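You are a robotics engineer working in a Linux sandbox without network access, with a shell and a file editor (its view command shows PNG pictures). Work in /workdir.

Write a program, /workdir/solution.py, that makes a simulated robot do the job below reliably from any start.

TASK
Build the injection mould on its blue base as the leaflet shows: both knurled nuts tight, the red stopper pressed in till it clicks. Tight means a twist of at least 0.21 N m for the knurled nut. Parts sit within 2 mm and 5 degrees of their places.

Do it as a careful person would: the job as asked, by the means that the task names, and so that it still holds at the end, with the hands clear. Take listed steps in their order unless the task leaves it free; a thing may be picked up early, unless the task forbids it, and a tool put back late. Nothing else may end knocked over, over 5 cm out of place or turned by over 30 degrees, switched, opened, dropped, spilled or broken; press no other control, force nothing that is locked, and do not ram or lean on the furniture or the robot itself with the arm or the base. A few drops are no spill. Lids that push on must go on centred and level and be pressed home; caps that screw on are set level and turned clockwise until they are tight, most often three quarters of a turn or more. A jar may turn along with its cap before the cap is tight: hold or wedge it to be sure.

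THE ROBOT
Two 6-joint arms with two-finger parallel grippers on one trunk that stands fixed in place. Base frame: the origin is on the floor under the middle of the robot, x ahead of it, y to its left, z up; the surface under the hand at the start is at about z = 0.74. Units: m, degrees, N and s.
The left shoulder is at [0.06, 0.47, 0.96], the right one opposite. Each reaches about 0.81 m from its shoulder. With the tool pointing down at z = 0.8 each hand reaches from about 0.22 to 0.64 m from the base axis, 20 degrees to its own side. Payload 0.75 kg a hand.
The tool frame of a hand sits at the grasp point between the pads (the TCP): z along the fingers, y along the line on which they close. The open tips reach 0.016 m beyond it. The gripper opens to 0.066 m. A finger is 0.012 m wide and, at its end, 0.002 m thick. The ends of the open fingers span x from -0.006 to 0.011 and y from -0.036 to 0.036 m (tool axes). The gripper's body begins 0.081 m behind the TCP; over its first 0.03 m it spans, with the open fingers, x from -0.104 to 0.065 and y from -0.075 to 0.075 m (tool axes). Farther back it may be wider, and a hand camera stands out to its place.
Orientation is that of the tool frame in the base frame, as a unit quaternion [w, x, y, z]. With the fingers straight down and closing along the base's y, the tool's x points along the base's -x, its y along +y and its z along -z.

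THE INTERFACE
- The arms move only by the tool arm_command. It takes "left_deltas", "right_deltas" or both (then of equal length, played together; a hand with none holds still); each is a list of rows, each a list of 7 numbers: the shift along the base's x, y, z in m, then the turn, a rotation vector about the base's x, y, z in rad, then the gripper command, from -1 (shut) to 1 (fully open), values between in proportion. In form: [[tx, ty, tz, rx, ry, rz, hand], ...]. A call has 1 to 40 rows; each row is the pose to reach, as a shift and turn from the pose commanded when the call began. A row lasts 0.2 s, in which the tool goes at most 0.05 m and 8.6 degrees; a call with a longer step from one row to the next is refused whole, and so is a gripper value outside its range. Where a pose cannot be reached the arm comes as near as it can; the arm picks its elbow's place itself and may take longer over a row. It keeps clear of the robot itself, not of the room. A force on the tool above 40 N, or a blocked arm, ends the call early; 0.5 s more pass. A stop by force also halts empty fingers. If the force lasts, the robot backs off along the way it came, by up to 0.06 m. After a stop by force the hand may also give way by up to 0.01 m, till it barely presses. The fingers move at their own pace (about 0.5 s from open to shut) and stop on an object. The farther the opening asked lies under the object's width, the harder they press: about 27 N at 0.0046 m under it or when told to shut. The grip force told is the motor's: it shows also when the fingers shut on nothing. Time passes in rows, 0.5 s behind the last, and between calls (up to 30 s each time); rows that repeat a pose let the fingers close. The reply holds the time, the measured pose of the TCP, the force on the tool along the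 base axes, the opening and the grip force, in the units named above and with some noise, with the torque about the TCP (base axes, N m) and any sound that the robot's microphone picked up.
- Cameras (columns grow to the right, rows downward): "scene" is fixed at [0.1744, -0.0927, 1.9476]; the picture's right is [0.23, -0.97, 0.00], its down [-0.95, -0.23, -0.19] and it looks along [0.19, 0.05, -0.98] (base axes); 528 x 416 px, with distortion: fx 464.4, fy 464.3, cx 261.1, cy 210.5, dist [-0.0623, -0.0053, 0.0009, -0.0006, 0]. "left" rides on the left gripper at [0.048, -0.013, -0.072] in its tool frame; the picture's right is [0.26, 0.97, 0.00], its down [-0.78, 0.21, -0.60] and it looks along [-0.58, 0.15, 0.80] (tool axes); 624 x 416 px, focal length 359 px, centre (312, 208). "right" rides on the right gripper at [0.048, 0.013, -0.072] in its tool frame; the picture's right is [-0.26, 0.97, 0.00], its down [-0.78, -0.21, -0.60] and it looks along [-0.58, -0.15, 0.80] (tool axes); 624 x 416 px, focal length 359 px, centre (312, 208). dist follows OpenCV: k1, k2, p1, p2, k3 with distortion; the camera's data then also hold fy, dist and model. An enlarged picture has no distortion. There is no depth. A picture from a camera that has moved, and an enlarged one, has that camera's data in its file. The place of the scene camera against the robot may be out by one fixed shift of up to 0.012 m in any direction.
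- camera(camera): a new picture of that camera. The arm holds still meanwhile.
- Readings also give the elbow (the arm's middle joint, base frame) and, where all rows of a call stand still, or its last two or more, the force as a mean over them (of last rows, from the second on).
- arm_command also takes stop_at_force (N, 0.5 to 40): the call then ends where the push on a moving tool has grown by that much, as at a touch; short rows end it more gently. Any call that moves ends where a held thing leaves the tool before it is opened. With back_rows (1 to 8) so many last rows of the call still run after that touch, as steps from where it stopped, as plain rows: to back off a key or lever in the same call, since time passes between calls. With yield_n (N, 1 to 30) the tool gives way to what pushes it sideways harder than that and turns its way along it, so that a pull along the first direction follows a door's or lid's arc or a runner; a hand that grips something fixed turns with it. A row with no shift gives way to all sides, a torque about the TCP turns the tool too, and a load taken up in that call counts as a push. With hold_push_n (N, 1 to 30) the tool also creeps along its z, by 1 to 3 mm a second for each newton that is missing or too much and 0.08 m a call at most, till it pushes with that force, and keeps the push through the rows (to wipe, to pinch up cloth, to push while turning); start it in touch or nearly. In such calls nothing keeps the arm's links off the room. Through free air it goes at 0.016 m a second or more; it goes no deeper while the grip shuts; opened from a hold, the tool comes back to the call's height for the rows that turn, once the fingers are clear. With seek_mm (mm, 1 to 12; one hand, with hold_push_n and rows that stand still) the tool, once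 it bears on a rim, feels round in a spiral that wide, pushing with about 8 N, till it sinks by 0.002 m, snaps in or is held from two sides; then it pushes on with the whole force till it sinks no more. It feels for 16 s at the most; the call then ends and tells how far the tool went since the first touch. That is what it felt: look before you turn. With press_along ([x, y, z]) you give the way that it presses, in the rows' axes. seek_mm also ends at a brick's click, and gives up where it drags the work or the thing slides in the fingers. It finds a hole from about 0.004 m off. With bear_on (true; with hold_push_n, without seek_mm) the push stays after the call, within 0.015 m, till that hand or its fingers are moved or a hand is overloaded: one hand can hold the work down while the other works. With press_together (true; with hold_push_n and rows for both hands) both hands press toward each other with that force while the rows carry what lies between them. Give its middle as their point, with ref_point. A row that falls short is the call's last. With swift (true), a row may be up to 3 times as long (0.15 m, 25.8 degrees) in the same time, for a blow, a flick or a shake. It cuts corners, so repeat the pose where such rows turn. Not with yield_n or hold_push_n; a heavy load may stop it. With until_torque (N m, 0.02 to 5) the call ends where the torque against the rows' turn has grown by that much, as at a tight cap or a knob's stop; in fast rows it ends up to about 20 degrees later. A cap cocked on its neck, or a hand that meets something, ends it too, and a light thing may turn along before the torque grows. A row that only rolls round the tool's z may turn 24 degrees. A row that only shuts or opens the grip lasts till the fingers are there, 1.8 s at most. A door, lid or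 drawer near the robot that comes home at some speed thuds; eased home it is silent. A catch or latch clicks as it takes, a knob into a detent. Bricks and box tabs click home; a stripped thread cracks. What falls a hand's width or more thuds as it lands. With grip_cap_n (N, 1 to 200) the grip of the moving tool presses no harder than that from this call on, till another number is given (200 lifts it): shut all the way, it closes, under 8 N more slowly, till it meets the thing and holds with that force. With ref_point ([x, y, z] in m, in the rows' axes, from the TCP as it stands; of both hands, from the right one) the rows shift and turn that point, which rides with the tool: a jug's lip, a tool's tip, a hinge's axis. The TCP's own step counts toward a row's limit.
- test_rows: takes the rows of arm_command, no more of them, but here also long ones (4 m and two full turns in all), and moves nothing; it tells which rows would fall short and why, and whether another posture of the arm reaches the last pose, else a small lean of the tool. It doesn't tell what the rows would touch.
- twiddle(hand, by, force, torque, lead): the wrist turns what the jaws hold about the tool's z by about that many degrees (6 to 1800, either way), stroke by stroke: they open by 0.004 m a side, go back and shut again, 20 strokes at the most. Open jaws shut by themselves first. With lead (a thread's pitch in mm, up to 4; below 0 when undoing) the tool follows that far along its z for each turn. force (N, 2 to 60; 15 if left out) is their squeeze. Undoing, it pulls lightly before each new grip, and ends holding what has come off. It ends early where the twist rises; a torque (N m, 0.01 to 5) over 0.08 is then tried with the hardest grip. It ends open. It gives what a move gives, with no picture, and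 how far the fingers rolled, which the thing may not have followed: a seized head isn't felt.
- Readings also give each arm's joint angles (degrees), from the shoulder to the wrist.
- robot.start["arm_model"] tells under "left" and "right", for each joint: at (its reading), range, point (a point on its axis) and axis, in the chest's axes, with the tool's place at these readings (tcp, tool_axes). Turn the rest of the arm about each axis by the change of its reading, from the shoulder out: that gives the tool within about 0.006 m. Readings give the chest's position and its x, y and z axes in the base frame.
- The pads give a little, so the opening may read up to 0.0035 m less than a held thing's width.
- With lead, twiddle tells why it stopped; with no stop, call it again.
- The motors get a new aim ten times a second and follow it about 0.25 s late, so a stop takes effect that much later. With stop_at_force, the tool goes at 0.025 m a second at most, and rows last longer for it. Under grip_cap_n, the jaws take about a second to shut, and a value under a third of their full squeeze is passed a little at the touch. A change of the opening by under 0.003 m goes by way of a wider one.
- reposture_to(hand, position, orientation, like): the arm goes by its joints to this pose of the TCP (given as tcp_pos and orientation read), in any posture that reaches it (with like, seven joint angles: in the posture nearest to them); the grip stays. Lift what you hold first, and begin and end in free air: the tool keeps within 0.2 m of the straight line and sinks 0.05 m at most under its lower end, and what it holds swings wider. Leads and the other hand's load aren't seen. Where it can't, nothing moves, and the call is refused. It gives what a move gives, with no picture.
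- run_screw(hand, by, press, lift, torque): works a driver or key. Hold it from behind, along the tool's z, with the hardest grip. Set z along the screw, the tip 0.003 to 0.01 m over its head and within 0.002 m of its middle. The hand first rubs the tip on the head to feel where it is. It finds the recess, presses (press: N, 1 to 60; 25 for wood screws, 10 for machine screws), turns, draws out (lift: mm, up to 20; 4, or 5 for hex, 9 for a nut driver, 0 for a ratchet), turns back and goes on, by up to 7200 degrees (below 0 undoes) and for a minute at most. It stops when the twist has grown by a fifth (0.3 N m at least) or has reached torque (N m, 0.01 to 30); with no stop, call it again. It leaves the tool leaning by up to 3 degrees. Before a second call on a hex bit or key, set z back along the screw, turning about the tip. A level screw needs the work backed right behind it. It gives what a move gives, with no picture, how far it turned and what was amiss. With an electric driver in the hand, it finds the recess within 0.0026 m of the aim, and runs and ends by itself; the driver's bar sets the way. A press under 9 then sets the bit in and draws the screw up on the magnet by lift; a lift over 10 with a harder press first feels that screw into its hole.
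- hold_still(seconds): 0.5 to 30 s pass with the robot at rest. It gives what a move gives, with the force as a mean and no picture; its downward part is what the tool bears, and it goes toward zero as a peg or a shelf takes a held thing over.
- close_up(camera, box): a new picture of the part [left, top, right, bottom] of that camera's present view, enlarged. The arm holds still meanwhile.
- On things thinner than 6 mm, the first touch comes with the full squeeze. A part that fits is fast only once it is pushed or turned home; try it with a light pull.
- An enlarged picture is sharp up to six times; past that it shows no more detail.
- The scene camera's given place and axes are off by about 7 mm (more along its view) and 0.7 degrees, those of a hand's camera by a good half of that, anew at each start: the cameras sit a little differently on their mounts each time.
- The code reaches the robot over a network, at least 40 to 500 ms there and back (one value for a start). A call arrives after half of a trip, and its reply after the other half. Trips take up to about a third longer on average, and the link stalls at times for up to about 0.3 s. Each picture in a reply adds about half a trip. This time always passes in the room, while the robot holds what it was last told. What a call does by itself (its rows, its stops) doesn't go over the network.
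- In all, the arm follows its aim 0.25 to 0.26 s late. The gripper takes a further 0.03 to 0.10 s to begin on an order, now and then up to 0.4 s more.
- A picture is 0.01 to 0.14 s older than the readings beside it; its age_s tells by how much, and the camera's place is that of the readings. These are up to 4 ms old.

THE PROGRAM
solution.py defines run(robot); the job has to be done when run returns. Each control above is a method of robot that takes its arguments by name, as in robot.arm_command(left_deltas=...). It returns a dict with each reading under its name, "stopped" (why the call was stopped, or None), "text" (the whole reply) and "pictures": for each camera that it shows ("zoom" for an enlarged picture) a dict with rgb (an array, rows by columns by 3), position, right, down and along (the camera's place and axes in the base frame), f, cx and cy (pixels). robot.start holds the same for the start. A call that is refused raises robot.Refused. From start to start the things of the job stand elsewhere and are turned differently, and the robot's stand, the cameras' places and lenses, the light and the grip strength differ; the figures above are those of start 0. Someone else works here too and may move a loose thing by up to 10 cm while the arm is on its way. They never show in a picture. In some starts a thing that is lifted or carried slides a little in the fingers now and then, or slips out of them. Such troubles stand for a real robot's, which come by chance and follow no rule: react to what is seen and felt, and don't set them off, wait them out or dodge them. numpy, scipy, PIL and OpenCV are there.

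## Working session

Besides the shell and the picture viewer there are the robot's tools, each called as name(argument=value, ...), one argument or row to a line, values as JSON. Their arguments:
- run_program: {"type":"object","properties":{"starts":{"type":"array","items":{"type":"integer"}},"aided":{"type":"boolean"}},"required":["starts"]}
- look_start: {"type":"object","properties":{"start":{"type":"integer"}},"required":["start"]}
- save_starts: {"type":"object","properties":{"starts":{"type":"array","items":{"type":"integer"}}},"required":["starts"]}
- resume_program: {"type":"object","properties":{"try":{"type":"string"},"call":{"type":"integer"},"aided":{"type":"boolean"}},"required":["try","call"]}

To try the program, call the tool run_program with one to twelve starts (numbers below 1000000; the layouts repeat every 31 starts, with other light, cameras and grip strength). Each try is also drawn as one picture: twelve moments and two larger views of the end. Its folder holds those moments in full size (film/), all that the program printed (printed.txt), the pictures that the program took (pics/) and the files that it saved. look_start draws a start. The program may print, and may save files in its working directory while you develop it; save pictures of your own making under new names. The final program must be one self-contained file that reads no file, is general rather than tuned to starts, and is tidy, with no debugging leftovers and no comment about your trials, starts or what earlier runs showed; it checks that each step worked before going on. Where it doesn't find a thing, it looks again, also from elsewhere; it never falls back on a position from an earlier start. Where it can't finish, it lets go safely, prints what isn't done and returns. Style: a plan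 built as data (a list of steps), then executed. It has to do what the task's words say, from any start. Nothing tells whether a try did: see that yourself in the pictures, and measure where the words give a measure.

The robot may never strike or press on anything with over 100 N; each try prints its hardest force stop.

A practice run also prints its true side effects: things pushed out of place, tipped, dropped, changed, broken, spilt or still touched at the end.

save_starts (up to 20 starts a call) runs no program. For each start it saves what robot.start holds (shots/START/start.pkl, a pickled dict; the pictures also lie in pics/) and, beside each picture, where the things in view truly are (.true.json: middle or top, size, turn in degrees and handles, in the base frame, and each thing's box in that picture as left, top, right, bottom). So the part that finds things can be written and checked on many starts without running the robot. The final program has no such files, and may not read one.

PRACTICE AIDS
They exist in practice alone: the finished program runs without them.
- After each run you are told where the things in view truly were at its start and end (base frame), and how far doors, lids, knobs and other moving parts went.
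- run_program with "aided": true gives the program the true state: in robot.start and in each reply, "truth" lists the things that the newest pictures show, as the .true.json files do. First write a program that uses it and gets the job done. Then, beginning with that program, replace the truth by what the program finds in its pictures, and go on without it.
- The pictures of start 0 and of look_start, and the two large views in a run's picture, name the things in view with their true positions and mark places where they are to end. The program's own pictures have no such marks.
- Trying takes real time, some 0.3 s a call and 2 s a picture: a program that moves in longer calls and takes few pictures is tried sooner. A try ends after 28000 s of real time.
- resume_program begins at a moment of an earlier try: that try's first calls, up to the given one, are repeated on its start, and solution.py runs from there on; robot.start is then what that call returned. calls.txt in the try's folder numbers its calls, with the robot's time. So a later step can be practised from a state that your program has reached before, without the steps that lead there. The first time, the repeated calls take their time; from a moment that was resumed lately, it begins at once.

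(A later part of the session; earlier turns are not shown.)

```bash
cd /workdir && cat src/d_kin.py src/e_bench.py src/e_parts.py src/f_calib.py
```

```text
# ---------------------------------------------------------------- the arm's geometry

DOWN = np.diag([-1.0, 1.0, -1.0])

# Cross sections of a finger from its tip backward: z, least and greatest x, inner and outer y (mm, tool axes).
FINGER = np.array([(16, -2.6, 7.5, 0, 2.1), (-30, -22, 17.5, 4, 22), (-40, -27, 26, 5, 26), (-54, -29, 26, 6, 29)])


def finger_section(row, width, side):
    z, back, front, inner, outer = row
    return np.array([(x, side * (width / 2 / MM + y), z) for x, y in ((back, inner), (front, inner), (front, outer), (back, outer))])


def finger_solids(width):
    shape = Shape()
    for side, k in itertools.product((-1, 1), (slice(0, 2), slice(1, 4))):
        shape.hull(np.vstack([finger_section(row, width, side) for row in FINGER[k]]))
    return shape


def finger_edges(width):
    shape = Shape()
    for side in (-1, 1):
        tip = np.array([2.5, side * width / 2 / MM, 16])
        near, far = tip + [4.93, side * 2.05, 0], tip - 4.93 * X
        shape.line(near, near + [10.65, side * 20.7, -50], X, -X).line(far, far + [-17.05, side * 4.65, -50], X, -X)
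        shape.line(tip + 4.93 * X, far, X, -X)
    return shape


def hand_turn(yaw, lean=0.0):
    """Fingers down, the camera behind them as seen along yaw; a positive lean swings the tips forward."""
    return rot(Z * yaw) @ rot(-Y * lean) @ DOWN


class Linkage:
    """An arm with a waist, a shoulder, an elbow and a ball wrist, and how far it truly lies off its readings."""

    SPREADS = np.r_[[4 * DEG] * 6, [0.5 * DEG] * 3]  # joint offsets; give of shoulder, elbow and wrist per N m

    def __init__(self, model, chest):
        points, axes, at = np.array(model["point"]) + chest, np.array(model["axis"]), np.array(model["at"]) * DEG
        self.side = np.sign(axes[0, 2])
        self.shoulder = points[1]
        self.upper, self.fore = norm(points[3] - points[1]), norm(points[5] - points[3])
        self.hand = norm(np.array(model["tcp"]) + chest - points[5])
        self.crook = np.arctan2((points[3] - points[1]) @ towards(self.side * at[0]), points[3, 2] - points[1, 2]) - at[1]
        self.limits = np.delete(np.array(model["range"]), 2, 0) * DEG
        self.errors = np.zeros(9)

    def chain(self, q):
        """The tool's pose, and a point on and the direction of each joint's axis."""
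        waist = rot(Z * q[0])
        elbow = self.shoulder + self.upper * waist @ [np.sin(q[1] + self.crook), 0, np.cos(q[1] + self.crook)]
        fore = waist @ rot(Y * (q[1] + q[2])) @ rot(Z * q[3])
        wrist = elbow + self.fore * fore[:, 2]
        tool = fore @ rot(Y * q[4]) @ rot(Z * q[5])
        return (pose(tool, wrist + self.hand * tool[:, 2]),
                np.array([self.shoulder, self.shoulder, elbow, wrist, wrist, wrist]),
                np.array([Z, waist[:, 1], waist[:, 1], fore[:, 2], fore[:, 1], tool[:, 2]]))

    def tool(self, q):
        return self.chain(q)[0]

    def jacobian(self, q, point=None):
        tool, points, axes = self.chain(q)
        return np.vstack([np.cross(axes, (tool[:3, 3] if point is None else point) - points).T, axes.T])

    def slack(self, tools):
        """How much farther the arm could stretch at these poses."""
        return self.upper + self.fore - np.linalg.norm(tools[..., :3, 3] - self.hand * tools[..., :3, 2] - self.shoulder, axis=-1)

    def angles(self, tools):
        """The joint angles, elbow up and wrist bent forward, for one pose or an array of them, or for as near as the arm reaches."""
        x, y, z = np.moveaxis(tools[..., :3, 3] - self.hand * tools[..., :3, 2] - self.shoulder, -1, 0)
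        bend = np.arccos(np.clip((x * x + y * y + z * z - self.upper ** 2 - self.fore ** 2) / (2 * self.upper * self.fore), -1, 0.965))
        lift = np.arctan2(np.hypot(x, y), z) - np.arctan2(self.fore * np.sin(bend), self.upper + self.fore * np.cos(bend))
        waist = np.arctan2(y, x)
        c, s, cp, sp = (f(a)[..., None] for a in (waist, lift + bend) for f in (np.cos, np.sin))
        out, left, up = c * tools[..., 0, :3] + s * tools[..., 1, :3], c * tools[..., 1, :3] - s * tools[..., 0, :3], tools[..., 2, :3]
        under, ahead = cp * out - sp * up, sp * out + cp * up
        return np.stack([waist, lift - self.crook, bend + self.crook, np.arctan2(left[..., 2], under[..., 2]),
                         np.arccos(np.clip(ahead[..., 2], -1, 1)), np.arctan2(ahead[..., 1], -ahead[..., 0])], -1)

    def torques(self, q, load=0.0):
        """What the weight of the links and of a load (kg) puts on each joint."""
        tool, points, axes = self.chain(q)
        masses = ((0.8, (points[1] + points[2]) / 2, 2), (0.75, (points[2] + points[3]) / 2, 3),
                  (0.8, carry(tool, [-0.02, 0, -0.115]), 6), (load, tool[:3, 3], 6))
        levers = np.c_[axes[:, 1], -axes[:, 0]]
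        return 9.8 * sum(mass * ((centre - points)[:, :2] * levers).sum(1) * (np.arange(6) < joints) for mass, centre, joints in masses)

    def bent(self, q, load=0.0):
        """How far each joint truly is from its reading."""
        return self.errors[:6] + self.errors[[6, 6, 7, 8, 8, 8]] * self.torques(q, load)

    def read(self, reply, hand):
        """The joint angles that agree best with both the joint and the pose readings."""
        q = np.delete(reply[hand + "_joint angles"], 2) * DEG * [self.side, 1, 1, self.side, 1, self.side]
        tool = pose(Rotation.from_quat(np.roll(reply[hand + "_orientation"], -1)).as_matrix(), reply[hand + "_tcp_pos"])
        weighted = self.jacobian(q).T @ stiffness(0.08, 0.08, 0.08, 0.05, 0.05, 0.05)
        return q + np.linalg.solve(weighted @ self.jacobian(q) + np.eye(6) / (0.03 * DEG) ** 2, weighted @ gap(tool, self.tool(q)))


# ---------------------------------------------------------------- the bench

TABLE = 0.74
TRAY = np.array([329, 289.3, 8])
TRAY_OFFSET = 275
PIN_SOCKETS = ((-24.3, 370), (-24.3, 310))

# Both trays, with their print and their holders, in a frame on the table midway between them.
TRAYS = (
    Shape().block(*TRAY, (0, TRAY_OFFSET, 0))
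    .print_on((0.7, TRAY_OFFSET, 8),
              [(-100, 70, 56, 92), (-100, -65, 56, 92), (110, -50, 62, 148), (3, -40, 62, 32), (3, -105, 62, 32)],
              [(-25, 95, 28), (-25, 35, 28), (35, 95, 20), (35, 35, 20), (85, 100, 28), (138, 100, 28)])
    .rod(22.4, 8, 21, places=PIN_SOCKETS).rod(6, 8, 19, places=[(35.7, 370), (35.7, 310)]),
    Shape().block(*TRAY, (0, -TRAY_OFFSET, 0))
    .print_on((0.7, -TRAY_OFFSET, 8), [(-95, 50, 62, 148), (110, 50, 62, 148)],
              [(5, 100, 24), (5, 40, 24), (5, -25, 30), (35, -95, 50), (115, -95, 22), (-45, -95, 34), (-110, -95, 34)])
    .rod(10, 8, 17, places=[(5.7, -175), (5.7, -235)]).rod(19, 8, 19.5, places=[(5.7, -300)])
    .rod(15, 8, 20, places=[(115.7, -370)]),
)


def leaflet_shape():
    up, face = rot(Y * 28 * DEG) @ Z * 297, -rot(Y * 28 * DEG) @ X
    left, right = np.array([0, 210, 3]), np.array([0, -210, 3])
    shape = Shape().line(left, right, face, face).line(left, left + up, face, face).line(right, right + up, face, face)
    for shares in zip(np.arange(6) / 6, np.arange(1, 7) / 6):
        shape.hull([(corner + share * up) * [1, 1, raised] for corner in (left, right) for share in shares for raised in (0, 1)])
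    return shape


LEAFLET = leaflet_shape()


def off_trays(points):
    """How far points in the bench's frame lie outside the trays' outlines; below zero on a tray."""
    beyond = np.abs(np.stack([points[..., 0], np.abs(points[..., 1]) - TRAY_OFFSET * MM], -1)) - TRAY[:2] / 2 * MM
    return np.linalg.norm(np.maximum(beyond, 0), axis=-1) + np.minimum(beyond.max(-1), 0)


def on_table(points, margin=0.0):
    """Whether points in the bench's frame lie at least that far in from the table's edges."""
    x, y = points[..., 0], points[..., 1]
    return (x > margin - 0.209) & (y > margin - 0.495) & (y - x < 0.697 - 1.42 * margin) & (x < 0.45 - margin)


# ---------------------------------------------------------------- the parts

class Kind:
    """A kind of part. Its frame lies in its middle, with x along the mould and z up."""

    def __init__(self, name, paint, shape, reversible=False, mass=0.0):
        self.name, self.paint, self.reversible, self.mass, self.round = name, paint, reversible, mass, not shape.hulls
        heights = shape.edges[:, 2]
        self.shape = Shape().join(shape, shift(-Z * (heights.min() + heights.max()) / 2))
        self.points = self.shape.skin()
        self.size = np.ptp(self.points, axis=0)
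        self.plate = self.size[0] > 0.08
        self.spins = np.array([pose(rot(Z * angle * DEG)) for angle in range(0, 360, 15 if self.round else 180)])
        self.flips = np.array([np.eye(4), pose(rot(np.pi * X))][:1 + reversible])

    def like(self, frame, other):
        """Of the poses in which the part looks as it does at frame, the one nearest to the other pose."""
        frames = (frame @ self.flips[:, None] @ self.spins).reshape(-1, 4, 4)
        frame = frames[(frames[:, :3, :3] * other[:3, :3]).sum((1, 2)).argmax()]
        return pose(rot(swing(other[:3, 2], frame[:3, 2])) @ other[:3, :3], frame[:3, 3]) if self.round else frame

    def resting(self, turn, place):
        """The pose with that turn in which the part's lowest point is level with the place."""
        return pose(turn, place - Z * (self.points @ turn[2]).min())


def tube(outer, inner, height, chamfer, inner_chamfer):
    return Shape().rod(outer, 0, height, (chamfer, chamfer)).holes(MIDDLE, inner, height, 0, inner_chamfer)


MIDDLE = pair(0)
BASE = Kind("mould base", "blue", Shape().block(179.6, 99, 14.7, (0, 0, 1.3)).rod(11.8, 16, 104.5, (None, None), pair(58))
            .rod(7.6, 107, 125.7, (None, 0.9), pair(58)).rod(5.9, 16, 58, (None, 0.9), pair(34))
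            .rod(5.9, 16, 25.8, (None, 0.9), pair(58, 19)).hull([(x, y, z) for x, y in pair(88, 48) for z in (0, 2)]))
SPACER = Kind("spacer block", "black", Shape().block(26, 56, 43).holes(MIDDLE, 13, 43, 0).holes(pair(0, 19), 7.5, 43, 0), True)
EJECTOR = Kind("ejector plate", "red", Shape().block(86, 50, 10).holes(pair(34), 7.5, 10, 0).holes(pair(17), 13.2, 10))
PIN = Kind("ejector pin", "steel", Shape().rod(12, 0, 4, (0.6, 0)).rod(6, 4, 63, (None, 1)))
RETAINER = Kind("retainer plate", "yellow", Shape().block(86, 50, 9).holes(pair(34) + pair(17), 7, 9, 0), True)
SPRING = Kind("return spring", "green", Shape().rod(13.6, 0.7, 22.3).holes(MIDDLE, 8.5, 22.3, 0.7), True)
CORE = Kind("core plate", "steel", Shape().block(142, 56, 16).holes(pair(58), 12.8, 16, 0).holes(pair(17), 23, 16)
            .holes(pair(17), 7, None, 0))
INSERT = Kind("core insert", "orange", tube(22, 7, 18, 1.2, 1), True)
CAVITY = Kind("cavity plate", "steel", Shape().block(142, 56, 20).holes(pair(58), 18.8, 20, 0).holes(MIDDLE, 10.8, 20)
              .holes(pair(17), 23, None, 0))
BUSH = Kind("guide bush", "yellow", tube(17.6, 12.6, 31, 1, 0), True)
TOP = Kind("top plate", "blue", Shape().block(142, 56, 12).holes(pair(58), 19, 12, 0).holes(MIDDLE, 11, 12, 0), True)
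NUT = Kind("knurled nut", "steel", tube(27.8, 8.6, 14, 1, 0.6), True)
SPRUE = Kind("sprue bush", "steel", Shape().rod(9.6, 0, 19, (1, None)).rod(24, 19, 32, (0, 1)).holes(MIDDLE, 5.4, 32, None, 1))
RING = Kind("locating ring", "black", tube(44, 24.8, 10, 1, 1), True)
STOPPER = Kind("dust stopper", "red", Shape().rod(5, 0, 7.2, (0.8, None)).rod(15.6, 7.2, 20, (0.9, 0.9)))
KINDS = (BASE, CORE, CAVITY, TOP, EJECTOR, RETAINER, SPACER, RING, INSERT, BUSH, STOPPER, SPRING, NUT, SPRUE, PIN)


# ---------------------------------------------------------------- calibration

Shot = namedtuple("Shot", "picture q width")


class Sight:
    """Where an arm's tool and camera truly are at given joint readings."""

    def __init__(self, start, hand):
        self.linkage = Linkage(start["arm_model"][hand], start["chest position"])
        self.mount = inv(self.linkage.tool(self.linkage.read(start, hand))) @ camera_frame(start["pictures"][hand])
        self.backdrop = None  # the table's colour in this camera, and the trays

    def tool(self, q, load=0.0):
        return self.linkage.tool(q + self.linkage.bent(q, load))

    def readings_for(self, tool, load=0.0):
        true = self.linkage.angles(tool)
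        return true - self.linkage.bent(true - self.linkage.errors[:6], load)

    def view(self, shot, load=0.0):
        return View(shot.picture, self.tool(shot.q, load) @ self.mount, finger_solids(shot.width), self.mount, self.backdrop)

    def find_fingers(self, shots):
        """Places the camera on the hand by the outline of the open fingers."""
        edges, prior = finger_edges(shots[0].width), stiffness(6, 6, 6, 0.35, 0.35, 0.35)
        brightest = np.max([shot.picture["rgb"] for shot in shots], 0)
        backdrop = View(dict(shots[0].picture, rgb=np.clip(brightest, 70, 130)), self.mount)
        guesses = [shift(depth * MM * self.mount[:3, 2]) for depth in range(-16, 17, 4)]
        rough = max((locate(edges, guess, backdrop, prior, 0.015) for guess in guesses), key=lambda f: f.score)
        found = fit(edges, rough.frame, [View(shot.picture, self.mount) for shot in shots], prior, np.eye(4), reaches=(5, 3, 3))
        self.mount = inv(found.frame) @ self.mount
        return found.score > 0.6


def tray_and_table_rays(view, count=120):
    """Rays in the camera's frame through some pixels of tray green, and through some of plain light grey."""
    tone = np.log(cv2.blur(view.tone, (7, 7)))
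    green = tone[..., 1] - (tone[..., 0] + tone[..., 2]) / 2
    tray = (tone[..., 1] - tone[..., 0] > 0.18) & (tone[..., 1] - tone[..., 2] > 0.04)
    plain = (np.abs(green) < 0.07) & (tone[..., 1] > np.log(115)) & (cv2.morphologyEx(tone[..., 1], cv2.MORPH_GRADIENT, np.ones((25, 25))) < 0.1)
    found = [np.argwhere(mask & (view.free > 0))[:, ::-1] for mask in (tray, plain)]
    return [view.rays(pixels[::max(199, len(pixels) // count)]) @ view.frame[:3, :3] for pixels in found]


Bench = namedtuple("Bench", "frame trays pins")


def calibrate(sights, shots):
    """Finds the bench, and the errors of both arms, from their pictures of the trays. Gives None if it cannot."""
    if not all([sight.find_fingers(own) for sight, own in zip(sights, shots)]):
        return None
    taken = [(sight, shot) for sight, own in zip(sights, shots) for shot in own]
    mounts = [sight.mount for sight in sights]
    spreads = np.r_[0.2, 0.2, 2 * DEG, 2 * MM, 2 * MM, 0.2 * DEG, np.tile(np.r_[Linkage.SPREADS, [0.4 * MM] * 3, [0.2 * DEG] * 3], 2)]

    def adopt(values):
        """Takes the values on; gives the poses of the bench and both trays, and of each picture's camera."""
        values = values * spreads
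        for sight, mount, own in zip(sights, mounts, values[6:].reshape(2, -1)):
            sight.linkage.errors, sight.mount = own[:9], pose(rot(own[12:]), own[9:12]) @ mount
        return ([pose(rot(Z * yaw), (0.5 + x, y, TABLE)) for x, y, yaw in values[:3] + np.outer((0, 1, -1), values[3:6])],
                [sight.tool(shot.q) @ sight.mount for sight, shot in taken])

    def colour_misfit(values):
        frames, cameras = adopt(values)
        misfit = [values]
        for camera, rays in zip(inv(frames[0]) @ cameras, samples):
            for way, own in zip((1, -1), rays):
                own = own @ camera[:3, :3].T
                off = way * off_trays(camera[:3, 3] + own * (TRAY[2] * MM - camera[2, 3]) / np.minimum(own[:, 2:], -0.1))
                misfit.append(np.sqrt(np.log1p((np.maximum(off, 0) / scale) ** 2)))
        return np.concatenate(misfit)

    def edge_misfit(values):
        frames, cameras = adopt(values)
        misfit = [values]
        for picture, tray, seen, weights in sightings:
            off = weights @ gap(inv(cameras[picture]) @ frames[1 + tray] @ seen, np.eye(4))
            misfit.append(off / (1 + off @ off / 30) ** 0.4)
        return np.concatenate(misfit)

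    samples = [tray_and_table_rays(sight.view(shot)) for sight, shot in taken]
    values = np.zeros(len(spreads))
    for scale in (0.05, 0.012, 0.004):
        values = least_squares(colour_misfit, values, max_nfev=12).x
    for reaches in ((16, 10, 6, 4, 3), (8, 5, 3)):
        frames = adopt(values)[0]
        sightings = [(picture, tray, *seen) for picture, (sight, shot) in enumerate(taken) for tray in (0, 1)
                     if (seen := camera_by(TRAYS[tray], frames[1 + tray], sight.view(shot), reaches))]
        values = least_squares(edge_misfit, values, max_nfev=15).x
    misfit = np.linalg.norm(edge_misfit(values)[len(values):].reshape(-1, 6), axis=1)
    note("calibration", (values * spreads)[:6] / np.tile([MM, MM, DEG], 2), *[s.linkage.errors / DEG for s in sights], misfit.round(0))
    agreeing = [taken[sighting[0]][0] for sighting, off in zip(sightings, misfit) if off < 4]
    if min(agreeing.count(sight) for sight in sights) < 5:
        return None
    bench, left, right = adopt(values)[0]
    trays = Shape().join(TRAYS[0], left).join(TRAYS[1], right)
    for sight, own in zip(sights, shots):
        sight.backdrop = table_colour([sight.view(shot) for shot in own], bench), trays
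    return Bench(bench, trays, carry(left, np.c_[PIN_SOCKETS, [TRAY[2]] * 2] * MM))


def camera_by(shape, frame, view, reaches):
    """The camera's pose against a shape as the picture shows it, and weights for a misfit in its own axes."""
    found = fit(shape, frame, [view], stiffness(8, 8, 8, 2, 2, 2), reaches=reaches)
    if found.score < 0.45 or found.support < 30:
        return None
    turn = view.frame[:3, :3]
    change = np.block([[turn, skew(view.eye - found.frame[:3, 3]) @ turn], [np.zeros((3, 3)), turn]])
    spread = np.linalg.inv(change.T @ found.information @ change + 1e-3 * np.eye(6)) + np.linalg.inv(stiffness(0.4, 0.4, 0.4, 0.08, 0.08, 0.08))
    return inv(found.frame) @ view.frame, np.linalg.cholesky(np.linalg.inv(spread)).T


def anchored(view, bench):
    """The view, its camera set right by what it shows of the trays."""
    around = shift(view.eye)
    found = fit(Shape().join(bench.trays, inv(around)), around, [view], stiffness(1, 1, 1, 0.2, 0.2, 0.2), reaches=(8, 4, 3))
    if found.score > 0.45 and found.support > 30:
        view.frame = around @ inv(found.frame) @ view.frame
    return view


def table_colour(views, bench):
    samples = []
    for view in views:
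        pixels = np.argwhere(view.free[::8, ::8] > 0)[:, ::-1] * 8
        points = carry(inv(bench), view.on_level(pixels, TABLE))
        bare = pixels[on_table(points, 0.01) & (off_trays(points) > 0.01) & (points[:, 0] < 0.21)]
        samples.append(view.tone[bare[:, 1], bare[:, 0]])
    return np.median(np.vstack(samples), 0)


def find_leaflet(views, bench):
    guesses = [bench @ shift((0.23, y, 0)) for y in np.arange(-0.11, 0.09, 0.02)]
    return max((fit(LEAFLET, guess, views, stiffness(15, 15, 0.5, 0.1, 0.5, 3), reaches=(16, 8, 4)) for guess in guesses),
               key=lambda f: f.score).frame
```

```bash
cd /workdir && cat src/g_find.py src/h_arm.py src/i_plan.py
```

```text
# ---------------------------------------------------------------- finding parts

# Log ratios of red to green and of green to blue, against the table's.
HUES = {"blue": (-0.3, -0.47), "red": (0.81, 0.08), "orange": (0.47, 0.34), "yellow": (0.17, 0.58), "green": (-0.57, 0.39)}


class Relief:
    """The height of the highest thing over each square of a grid on the table."""

    STEP, CORNER, CELLS = 1.5 * MM, np.array([0.0, -0.8]), (700, 1100)

    def __init__(self, things):
        self.heights = np.full(self.CELLS, TABLE, np.float32)
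        solids = [carry(frame, corners) for shape, frame in things for corners in shape.solids()]
        for corners in sorted(solids, key=lambda c: c[:, 2].max()):
            fill(self.heights, ((corners[:, :2] - self.CORNER) / self.STEP)[:, ::-1], float(corners[:, 2].max()))
        self.grown = {0: self.heights}

    def under(self, points, margin=0):
        """The greatest height within margin (mm) of each point."""
        if margin not in self.grown:
            self.grown[margin] = cv2.dilate(self.heights, disc(2 * round(margin * MM / self.STEP) + 1))
        cells = np.clip(((points[..., :2] - self.CORNER) / self.STEP + 0.5).astype(int), 0, np.subtract(self.CELLS, 1))
        return self.grown[margin][cells[..., 0], cells[..., 1]]

    def clearance(self, frames, points, margin):
        """How far the points, carried by each of the frames, could sink before they touch."""
        points = points @ np.swapaxes(frames[..., :3, :3], -1, -2) + frames[..., None, :3, 3]
        return (points[..., 2] - self.under(points, margin)).min(-1)


def disc(across):
    return cv2.getStructuringElement(cv2.MORPH_ELLIPSE, (int(across) // 2 * 2 + 1,) * 2)


def painted(view, paint):
    """Which pixels have that paint."""
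    if paint not in view.masks:
        table, trays = view.backdrop
        red, green, blue = cv2.split(np.log((cv2.blur(view.tone, (3, 3)) - 15) / (table - 15)).astype(np.float32))
        a, b, light = red - green, green - blue, (red + green + blue) / 3
        scale = view.focal * MM / (view.eye[2] - TABLE + 0.03)
        if paint in HUES:
            x, y = np.divide(HUES[paint], norm(HUES[paint]) ** 2)
            mask = (a * x + b * y > 0.45) & (np.abs(b * x - a * y) < 0.3 * (a * x + b * y)) & ((paint != "green") | (b > 0.235))
        elif paint == "black":
            mask = (light < -0.45) & (np.abs(b) < 0.14) & (a < 0.12) & (a > np.where(light < -1.1, -0.36, -0.12))
        else:
            sharp = (cv2.morphologyEx(light, cv2.MORPH_GRADIENT, disc(3)) > 0.07).astype(np.uint8)
            apart = cv2.morphologyEx(sharp, cv2.MORPH_CLOSE, disc(9 * scale)) | view.silhouette(trays, np.eye(4))
            mask = (np.abs(a + 0.02) < 0.13) & (np.abs(b + 0.03) < 0.1) & (light > -1.0) & ((apart > 0) | (cv2.blur(b, (5, 5)) < -0.028))
        view.masks[paint] = cv2.morphologyEx(mask.astype(np.uint8), cv2.MORPH_OPEN, disc(max(3, (6 if paint == "steel" else 2) * scale)))
    return view.masks[paint]


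class Search:
    """Looks through some views for parts, other than the things that are known already."""

    def __init__(self, views, bench, floors, known):
        self.views, self.screens = views, []
        self.open = [view.free.copy() for view in views]
        local = np.stack(np.mgrid[-0.23:0.34:0.002, -0.52:0.68:0.002, 0:1], -1)[:, :, 0]
        self.allowed = on_table(local, -0.003)
        self.floor = carry(bench, local)
        self.floor[..., 2] = Relief(floors).under(self.floor)
        self.floors = floors
        for shape, frame in known:
            self.explain(shape, frame)

    def explain(self, shape, frame):
        self.screens.append((shape, frame))
        for view, mask in zip(self.views, self.open):
            mask[cv2.dilate(view.silhouette(shape, frame), np.ones((5, 5), np.uint8)) > 0] = 0

    def candidates(self, kind, height, count):
        """The places where the views agree most on a patch of the part's paint."""
        points = self.floor + Z * height
        votes, seen = np.zeros((2, *points.shape[:2]), np.float32)
        for view, mask in zip(self.views, self.open):
            pixels = view.pixels(points)
            valid = view.holds(pixels) * view.sample(mask, pixels)
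            votes += valid * view.sample(painted(view, kind.paint), pixels)
            seen += valid
        share, spread = self.allowed * votes / (seen + 0.5), kind.size[:2].min() / 0.002 * 0.35
        merit = cv2.GaussianBlur(share, (0, 0), spread) - 0.7 * cv2.GaussianBlur(share, (0, 0), 3 * spread)
        for _ in range(count):
            best = np.unravel_index(merit.argmax(), merit.shape)
            if merit[best] < 0.06:
                return
            place = self.floor[best]
            for _ in range(3):
                near = np.linalg.norm((self.floor - place)[..., :2], axis=2) < 0.6 * kind.size.max()
                place = np.average(self.floor[near], 0, share[near] ** 2 + 1e-6)
                merit[near] = 0
            yield place

    def best_at(self, kind, place):
        """The merit and pose of the likeliest way in which the part lies about that place."""
        views = clearest(self.views, self.open, place + 0.01 * Z, kind.size.max() / 2)
        screens = nearby(self.screens, place, kind.size.max() / 2 + 0.07)
        return likeliest_pose(kind, place, views, Relief(self.floors + screens), screens) if views else (0.0, None)

    def find(self, kinds):
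        """A pose for as many of the kinds as can be made out, with the kind and the merit of each."""
        found, wanted = [], sorted(kinds, key=KINDS.index)
        while wanted:
            rivals = [kind for kind in wanted if kind.paint == wanted[0].paint and kind.size.max() > 0.8 * wanted[0].size.max()]
            wanted = [kind for kind in wanted if kind not in rivals]
            options = []
            heights = (0.014, 0.03) if SPRUE in rivals else (min(0.7 * rivals[0].size[2], 0.018),)
            for place in interleaved([self.candidates(rivals[0], height, len(rivals) + 4) for height in heights]):
                options += [(*self.best_at(kind, place), kind) for kind in dict.fromkeys(rivals)]
                if len(distinct(options, rivals, SURE)) == len(rivals):
                    break
            for merit, frame, kind in distinct(options, rivals, LIKELY):
                found.append((kind, frame, merit))
                self.explain(kind.shape, frame)
        return found


SURE, LIKELY = 0.55, 0.32


def nearby(things, place, radius):
    return [(shape, frame) for shape, frame in things
            if ((carry(frame, np.vstack(shape.solids())) - place) @ spokes(16).T).min(0).max() < radius]


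def interleaved(sources):
    """The places from each source in turn, leaving out those that came up before."""
    given = []
    for place in itertools.chain(*itertools.zip_longest(*sources)):
        if place is not None and all(norm(place - other) > 0.005 for other in given):
            given.append(place)
            yield place


def distinct(options, kinds, least):
    """The best options, one for each of the kinds and no two at one place."""
    chosen, kinds = [], list(kinds)
    for merit, frame, kind in sorted(options, key=lambda option: -option[0]):
        if merit > least and kind in kinds and all(norm(frame[:3, 3] - other[:3, 3]) > 0.9 * kind.size[:2].min() for _, other, _ in chosen):
            chosen.append((merit, frame, kind))
            kinds.remove(kind)
    return chosen


def clearest(views, masks, place, radius, count=4):
    """The views that show most of what lies around a place, and show it largest."""
    def worth(k):
        pixels = views[k].pixels(place + radius * np.vstack([spokes(8), 0.4 * spokes(8)]))[None]
        shown = np.mean(views[k].holds(pixels) * views[k].sample(masks[k], pixels))
        return (shown - 0.3) * (views[k].focal / norm(views[k].eye - place)) ** 0.5
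    return [views[k] for k in sorted(range(len(views)), key=worth, reverse=True)[:count] if worth(k) > 0]


def overlap(kind, frame, views):
    """How well the part's silhouettes and the patches of its paint cover each other."""
    both = either = 0
    for view in views:
        inside = view.silhouette(kind.shape, frame)
        rim = 2 * int(0.005 * view.focal / norm(view.eye - frame[:3, 3])) + 1
        paint = painted(view, kind.paint) & cv2.dilate(inside, np.ones((rim, rim), np.uint8))
        both += cv2.countNonZero(inside & paint & view.free)
        either += cv2.countNonZero((inside | paint) & view.free)
    return both / max(either, 1)


def poised(kind, frame, relief):
    """Whether a part at that pose rests on what lies under it, without sinking into it."""
    points = carry(frame, kind.points)
    inner = carry(frame, kind.points * (1 - 0.005 / kind.size))
    touching = points[points[:, 2] < relief.under(points, 2) + 0.0025] - frame[:3, 3]
    sunk = np.mean(inner[:, 2] < relief.under(inner) - 0.001)
    return len(touching) > 0 and sunk < 0.02 and (touching @ spokes(12).T).max(0).min() > -0.002


def merit_of(kind, found, views, relief):
    covered = min(1, overlap(kind, found.frame, views) / (0.8 if kind.paint in HUES else 0.5))
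    return found.score * (0.3 + 0.7 * covered) * (1 if poised(kind, found.frame, relief) else 0.82)


def lies(kind):
    """The turns in which a part may rest on a level face, in groups, upright first."""
    yaws = [rot(Z * angle * DEG) for angle in range(0, 180, 20 if kind.plate else 30)]
    upright = [np.eye(3)] if kind.round else yaws
    yield upright
    if not kind.plate:
        tips = [Y * 90] + ([] if kind.reversible else [-Y * 90]) + ([] if kind.round else [X * 90])
        yield [yaw @ rot(tip * DEG) for tip in tips for yaw in yaws]
        if not kind.reversible:
            yield [turn @ rot(np.pi * X) for turn in upright]


def likeliest_pose(kind, place, views, relief, screens):
    scale = np.mean([view.focal / norm(view.eye - place) for view in views])
    wide = int(np.clip(0.2 * kind.size.max() * scale, 8, 30))

    def settled(guesses, prior):
        rough = sorted((fit(kind.shape, guess, views[:3], prior, None, screens, (wide, wide * 2 // 3)) for guess in guesses), key=lambda f: -f.score)
        fine = [fit(kind.shape, f.frame, views, prior, None, screens, (wide * 2 // 3, 5, 3)) for f in rough[:2 + len(rough) // 6]]
        return max(((merit_of(kind, f, views, relief), f.frame) for f in fine), key=lambda option: option[0])

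    levels = np.unique(relief.under(place + np.vstack([0 * X, spokes(12)]) * (kind.size.max() / 2 + 0.004)))
    options = []
    for rank, turns in enumerate(lies(kind)):
        if all(merit < 0.7 for merit, _ in options):
            merit, frame = settled([kind.resting(turn, np.r_[place[:2], level]) for turn in turns
                                    for level in ([relief.under(place)] if kind.plate else levels)], stiffness(30, 30, 0.7, 1, 1, 40))
            options.append((merit - 0.03 * rank, frame))
    if max(merit for merit, _ in options) > 0.15 and (len(levels) > 1 or all(merit < 0.6 for merit, _ in options)):
        guesses = [frame for _, frame in options[:1 if kind.plate else 2]]
        if not kind.plate:
            guesses += [kind.resting(rot(way * (35 if kind.round else 25) * DEG) @ frame[:3, :3], np.r_[place[:2], levels[0]])
                        for frame in guesses[:1 if kind.round else 2] for way in spokes(8)]
        merit, frame = settled(guesses, stiffness(30, 30, 5, 25, 25, 40))
        options.append((merit - 0.03, frame))
    return max(options, key=lambda option: option[0])


# ---------------------------------------------------------------- moving an arm

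OPEN = 66 * MM


class Trouble(Exception):
    """A step did not go as planned."""


class Arm:
    """Moves an arm along paths of joint readings, leading its soft joints by their droop and friction."""

    FRICTION = np.array([0.3, 0.53, 0.42, 0.06, 0.04, 0.24]) * DEG
    SPRINGS = np.array([43, 265, 227, 78, 37, 10.4])  # N m for each radian that a joint lies off its aim

    def __init__(self, robot, hand):
        self.robot, self.hand, self.sight = robot, hand, Sight(robot.start, hand)
        self.linkage = self.sight.linkage
        self.rest = pose(hand_turn(0), self.linkage.shoulder + [0.2, 0, 0.07])
        self.trim, self.opening, self.load = np.zeros(6), OPEN, 0.0
        self.read(robot.start)
        self.aim = self.q

    @property
    def tool(self):
        return self.sight.tool(self.q, self.load)

    def angles(self, tool):
        return self.sight.readings_for(tool, self.load)

    def read(self, reply):
        self.reply, self.q, self.width = reply, self.linkage.read(reply, self.hand), reply[self.hand + "_grip_width"]

    def reposture(self, q):
        """Goes there by the joints, after which the commanded pose is known."""
        tool, side = self.linkage.tool(q), self.linkage.side
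        self.read(self.robot.reposture_to(
            hand=self.hand, position=tool[:3, 3].tolist(), orientation=np.roll(Rotation.from_matrix(tool[:3, :3]).as_quat(), 1).tolist(),
            like=np.insert(q * [side, 1, 1, side, 1, side] / DEG, 2, 0).tolist()))
        self.aim = q

    def lead(self, path):
        """The aims that make the joints pass through the readings of the path, and a last one to settle on."""
        aims = [q + self.trim + self.FRICTION * np.sign(step) - 0.68 * self.linkage.torques(q, self.load / 0.68) / self.SPRINGS
                for step, q in zip(np.diff([self.q, *path], axis=0).round(6), path)]
        return aims + aims[-1:]

    def play(self, aims, **options):
        drive({self: aims}, **options)

    def follow(self, path, free=True):
        """Goes along a path; where it ends in free air, the miss trims later aims."""
        moved = np.abs(path[-1] - self.q) > self.FRICTION
        self.play(self.lead(path))
        note("    follow", self.hand, len(path), "miss", (gap(self.linkage.tool(self.q), self.linkage.tool(path[-1]))[:3] / MM).round(1), (self.q - path[-1]) / DEG, "trim", self.trim[1:5] / DEG, "F", self.reply[self.hand + "_ft_force"], "w %.1f" % (self.width / MM))
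        if free:
            self.trim += np.clip(path[-1] - self.q, -DEG, DEG) * np.where(moved, [0, 0.5, 0.4, 0.2, 0.2, 0], 0)

    def line(self, start, end):
        """The readings along the straight way between two poses."""
        return np.array([self.angles(nudge(start, share * gap(end, start))) for share in np.linspace(0, 1, 9)])

    def glide(self, goal, speed=0.5, free=True):
        """Goes straight to a pose. Sticky joints that need hardly move are left at rest, and the wrist makes up for them."""
        path = self.line(self.tool, goal)
        idle = np.abs(path - self.q).max(0) < np.array([0.13, 0, 0.4, 0, 0, 0.25]) * DEG
        weighted = np.sqrt(stiffness(0.1, 0.1, 0.3, 1, 1, 1)) @ self.linkage.jacobian(path[-1])
        path[:, ~idle] += (path - self.q)[:, idle] @ (np.linalg.pinv(weighted[:, ~idle]) @ weighted[:, idle]).T
        path[:, idle] = self.q[idle]
        self.follow(self.timed(path, speed), free)

    def timed(self, path, speed=1.0):
        """Spreads rows along a path so that the tool starts and stops gently."""
        tools = [self.linkage.tool(q) for q in path]
        steps = np.array([gap(a, b) for a, b in zip(tools[1:], tools)])
        efforts = np.max([np.linalg.norm(steps[:, :3], axis=1) / 0.04, np.linalg.norm(steps[:, 3:], axis=1) / (7 * DEG)], 0)
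        passed = np.r_[0, np.cumsum(efforts / speed + 1e-6)]
        for count in itertools.count(1):
            rows = np.arange(count)
            paces = np.minimum(np.minimum(0.3 * (rows + 1), 0.06 * (count - rows) ** 2), 1)
            if paces.sum() >= passed[-1]:
                return list(np.transpose([np.interp(np.cumsum(paces) / paces.sum(), passed / passed[-1], joint) for joint in np.transpose(path)]))

    def set_jaws(self, opening):
        self.opening = min(opening, OPEN)
        self.play([self.aim])

    def shoot(self, box=None):
        if box is None:
            return Shot(self.robot.camera(camera=self.hand)["pictures"][self.hand], self.q, self.width)
        return Shot(self.robot.close_up(camera=self.hand, box=[int(edge) for edge in box])["pictures"]["zoom"], self.q, self.width)

    def look(self, box=None):
        return self.sight.view(self.shoot(box), self.load)


def drive(aims, **options):
    """Plays equally many aims of one arm or both, in as many calls as it takes."""
    arms, moments = list(aims), list(zip(*aims.values()))
    while moments:
        ways = np.array([[gap(arm.linkage.tool(aim), arm.linkage.tool(arm.aim)) for arm, aim in zip(arms, moment)] for moment in moments[:40]])
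        count = np.argmax(np.r_[np.linalg.norm(ways[..., 3:], axis=2).max(1) > 150 * DEG, True])
        rows = {arm.hand + "_deltas": [[*way.tolist(), float(2 * arm.opening / OPEN - 1)] for way in ways[:count, k]] for k, arm in enumerate(arms)}
        reply = arms[0].robot.arm_command(**rows, **options)
        for arm, aim in zip(arms, moments[count - 1]):
            arm.read(reply)
            arm.aim = arm.q if reply["stopped"] else aim
        if reply["stopped"]:
            raise Trouble("the arm was stopped: " + reply["stopped"])
        moments = moments[count:]


# ---------------------------------------------------------------- planning grasps and ways

PLAY = 10 * MM     # how much wider than a part the fingers open for it
REGRASP = 2.5      # the cost of putting a part down and taking it up again
NEVER = 1e3        # the cost of what cannot be done

Grasps = namedtuple("Grasps", "poses girths costs")
Station = namedtuple("Station", "frames rise cost")  # equal poses of a part, how far it must rise from there, and a cost
Move = namedtuple("Move", "arm girth pick target place")


def box_skin(ranges, step):
    grid = np.stack(np.meshgrid(*[np.linspace(a, b, int((b - a) / step) + 2) for a, b in ranges]), -1).reshape(-1, len(ranges))
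    return grid[np.isclose(grid[:, :, None], ranges).any((1, 2))]


@functools.lru_cache(None)
def body_points(side):
    """Points on the gripper behind its fingers: rail, camera and its stalk, motor, bracket and wrist."""
    camera = side * 14.5 + np.array([-13, 13])
    boxes = (((-24, 18), (-77, 77), (-100, -72)), ((40, 66), camera, (-93, -67)), ((18, 40), camera / 2, (-95, -76)),
             ((-42, 15), (-25, 25), (-140, -87)), ((-125, -60), (-35, 35), (-150, -97)), ((-60, 35), (-40, 40), (-230, -140)))
    return np.vstack([box_skin(box, 10 if box[2][1] > -90 else 14) for box in boxes]) * MM


@functools.lru_cache(None)
def finger_points(girth):
    """Points on the space that the fingers sweep as they close on a part."""
    sections, points = np.vstack([FINGER, (-75, -22, 18, 8, 30)])[::-1], []
    for z in (*range(16, -10, -3), *range(-12, -75, -7)):
        back, front, inner, outer = (np.interp(z, sections[:, 0], column) for column in sections.T[1:])
        ring = box_skin(((back, front), (girth / 2 / MM + inner + 1, (girth + PLAY) / 2 / MM + outer)), 6)
        points += [np.c_[ring * [1, side], np.full(len(ring), z)] for side in (-1, 1)]
    return np.vstack(points) * MM


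def grasp(point, lean, behind=4 * MM, pad=2.5 * MM):
    """The tool's pose with the point between its pads, that far behind their tips."""
    return pose(hand_turn(0, lean), point) @ shift((-pad, 0, behind - 16 * MM))


@functools.lru_cache(None)
def grasps_of(kind):
    """The ways to hold a part across its y axis, and a spacer block across its x axis too."""
    bottom, top = kind.shape.rods[-1][3:] if kind.round else np.array([-0.5, 0.5]) * kind.size[2]
    sides = [(0, 2 * kind.shape.rods[-1][2] if kind.round else kind.size[1])] + [(90, kind.size[0])] * (kind is SPACER)
    leans = np.arange(-45, 46, 5) if kind.plate else np.arange(-180, 180, 5)
    depths = [(depth, behind) for depth, behind in ((3, 2), (3.5, 3.5), (5.5, 4), (8, 2), (8, 4), (12, 4), (20, 4)) if depth * MM < 0.52 * (top - bottom)]
    found = []
    for (turn, girth), lean, (depth, behind), aside in itertools.product(sides, leans, depths, (0, -8, 8, -16, 16, -22, 22)[:7 if kind.plate else 1]):
        point = (aside * MM, 0, top - depth * MM if abs(lean) <= 90 else bottom + depth * MM)
        found.append((pose(rot(Z * turn * DEG)) @ grasp(point, lean * DEG, behind * MM), round(girth, 4),
                      5 / (depth + behind) + abs(aside) * (0.01 + 0.15 * kind.mass) + 0.3 * (girth > 0.03)))
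    return Grasps(*map(np.array, zip(*found)))


def tool_costs(arm, tools, girths, rise, relief=None):
    """How awkward each of these poses of the tool is for the arm, and, given the relief, how tight."""
    linkage = arm.linkage
    q = linkage.angles(tools) - linkage.errors[:6]
    slack = np.minimum(linkage.slack(tools), linkage.slack(shift(Z * rise) @ tools))
    lean, skewed = np.arccos(np.clip(-tools[..., 2, 2], -1, 1)), np.abs(tools[..., 2, 1])
    spare = np.minimum(q - linkage.limits[:, 0], linkage.limits[:, 1] - q)
    possible = (spare > np.array([8, 1, 8, 70, 8, 10]) * DEG).all(-1) & (q[..., 4] > 14 * DEG)
    possible &= (slack > 0.006) & (lean < 62 * DEG) & (skewed < 0.5)
    cramped = 0.012 / np.maximum(linkage.slack(tools), 0.006) + 4 * np.maximum(30 * DEG - q[..., 4], 0) + 15 * np.maximum(4 * DEG - spare[..., 1], 0)
    costs = np.where(possible, 0.6 * lean + 3 * skewed + cramped + 0.12 * np.abs(q[..., 5]), NEVER)
    for girth in np.unique(girths) if relief else ():
        chosen = possible & (girths == girth)
        for points, margin, least, cost in ((finger_points(girth), 1.5, 0.7 * MM, NEVER), (body_points(linkage.side), 4, 3 * MM, NEVER),
                                            (finger_points(girth), 6, 0, 0.6), (body_points(linkage.side), 12, 8 * MM, 0.5)):
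            costs[chosen] += cost * (relief.clearance(tools[chosen], points, margin) < least)
            chosen &= costs < NEVER
    return costs


def route(arms, kind, stations, goals, relief):
    """The first move on the cheapest way of a part from the first station to one of the goals, or None."""
    grasps = grasps_of(kind)

    def rate(station, relief=None):
        tools = (station.frames[:, None] @ kind.spins).reshape(-1, 1, 4, 4) @ grasps.poses
        return tools, np.array([tool_costs(arm, tools, grasps.girths, station.rise, relief) for arm in arms]) + (grasps.costs + station.cost) / 2

    checked = {0: rate(stations[0], relief)}
    costs = np.array([(checked.get(k) or rate(station))[1].min(1).ravel() for k, station in enumerate(stations)])
    while True:
        totals, ways, options = np.r_[0, np.full(len(stations) - 1, NEVER)], [[0]] * len(stations), []
        for _ in range(4):
            taken = totals[:, None] + costs
            brought = taken.min(0) + costs + REGRASP
            totals, ways = brought.min(1), [ways[before] + [k] for k, before in enumerate(taken.argmin(0)[brought.argmin(1)])]
            options += [(totals[goal], ways[goal]) for goal in goals]
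        total, way = min(options, default=(NEVER, []))
        if total >= NEVER:
            return None
        if all(k in checked for k in way):
            arm, index = divmod((costs[0] + costs[way[1]]).argmin(), len(grasps.costs))
            pick, place = (tools[own[arm, :, index].argmin(), index] for tools, own in (checked[0], checked[way[1]]))
            note("  route", kind.name, way, total, arms[arm].hand, "lean %d %d" % tuple(angle_between(t[:3, 2], -Z) / DEG for t in (pick, place)), "slack %d %d" % tuple(arms[arm].linkage.slack(t) / MM for t in (pick, place)), "roll %d %d" % tuple(arms[arm].angles(t)[5] / DEG for t in (pick, place)), "tip", carry(grasps.poses[index], [0.0025, 0, 0.016]) / MM, "checked", len(checked), len(stations))
            return Move(arms[arm], grasps.girths[index], pick, way[1], place)
        for k in set(way) - set(checked):
            checked[k] = rate(stations[k], relief)
            costs[k] = checked[k][1].min(1).ravel()


def free_stations(kind, bench, relief):
    """Places where the part could rest on the table or a tray, near either arm and between them."""
    places = np.stack(np.mgrid[0.24:0.66:0.015, -0.56:0.62:0.015, 0:1], -1).reshape(-1, 3)
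    places[:, 2] = relief.under(places)
    places = places[(relief.under(places, 12) < TABLE + 0.01) & on_table(carry(inv(bench), places), 0.02 + kind.size.max() / 2)]
    stations = []
    for turn in itertools.chain(*lies(kind)):
        footprint = places[:, None] + box_skin([(-size / 2 - 0.004, size / 2 + 0.004) for size in kind.size], 0.012) @ turn.T
        lowest = relief.under(footprint).min(1) + MM
        costs = NEVER * (relief.under(footprint, 8).max(1) > lowest) + 0.7 * (relief.under(footprint, 24).max(1) > TABLE + 0.01)
        unsteady = kind in (SPRUE, STOPPER) and turn[2, 2] > 0.5
        for anchor in ((0.42, 0.27), (0.42, -0.27), (0.36, 0.1), (0.36, -0.1), (0.42, 0.04), (0.42, -0.04)):
            best = (costs + 8 * np.linalg.norm((places[:, :2] - anchor) * [0.6, 1], axis=1)).argmin()
            if costs[best] < NEVER:
                stations.append(Station(kind.resting(turn, places[best])[None], 0.03, costs[best] + 1.5 * unsteady))
                costs[best] = NEVER
    return stations


def way_to(arm, goal, relief, cargo=np.zeros((0, 3))):
    """The rows that take the tool up, across just clear of all that is in the way, and down to the goal."""
    points = np.vstack([body_points(arm.linkage.side), finger_points(round(arm.width, 3)), finger_points(round(arm.opening, 3)), cargo])
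    shares = np.linspace(0, 1, 41)
    direct = np.array([arm.sight.tool(q, arm.load) for q in arm.q + shares[:, None] * (arm.angles(goal) - arm.q)])
    inward = (arm.linkage.shoulder - direct[:, :3, 3]) * [1, 1, 0] * np.minimum(4 * np.minimum(shares, 1 - shares), 1)[:, None]
    options = []
    for detour in (0, 0.08, 0.16, 0.28):
        tools = direct.copy()
        tools[:, :3, 3] += detour * inward
        need = np.maximum(0.018 - relief.clearance(tools, points, 18), 0)
        lift = np.minimum(np.maximum.accumulate(need), np.maximum.accumulate(need[::-1])[::-1])
        passed = np.r_[0, np.cumsum([norm(gap(a, b) * [1, 1, 0, 0.3, 0.3, 0.3]) for a, b in zip(tools[1:], tools)])]
        lift = (lift - 0.6 * np.maximum(np.abs(passed - passed[:, None]) - 0.02, 0)).max(1)
        tools[:, 2, 3] += lift
        options.append((lift.max() + 0.25 * detour, tools))
    tools = min(options, key=lambda option: option[0])[1]
    legs = [(arm.line(arm.tool, tools[0]), 0.7), ([arm.angles(tool) for tool in tools], 1.0), (arm.line(tools[-1], goal), 0.6)]
    return [q for leg, speed in legs if np.ptp(leg, axis=0).max() > 0.2 * DEG for q in arm.timed(leg, speed)] or [arm.angles(goal)]
```

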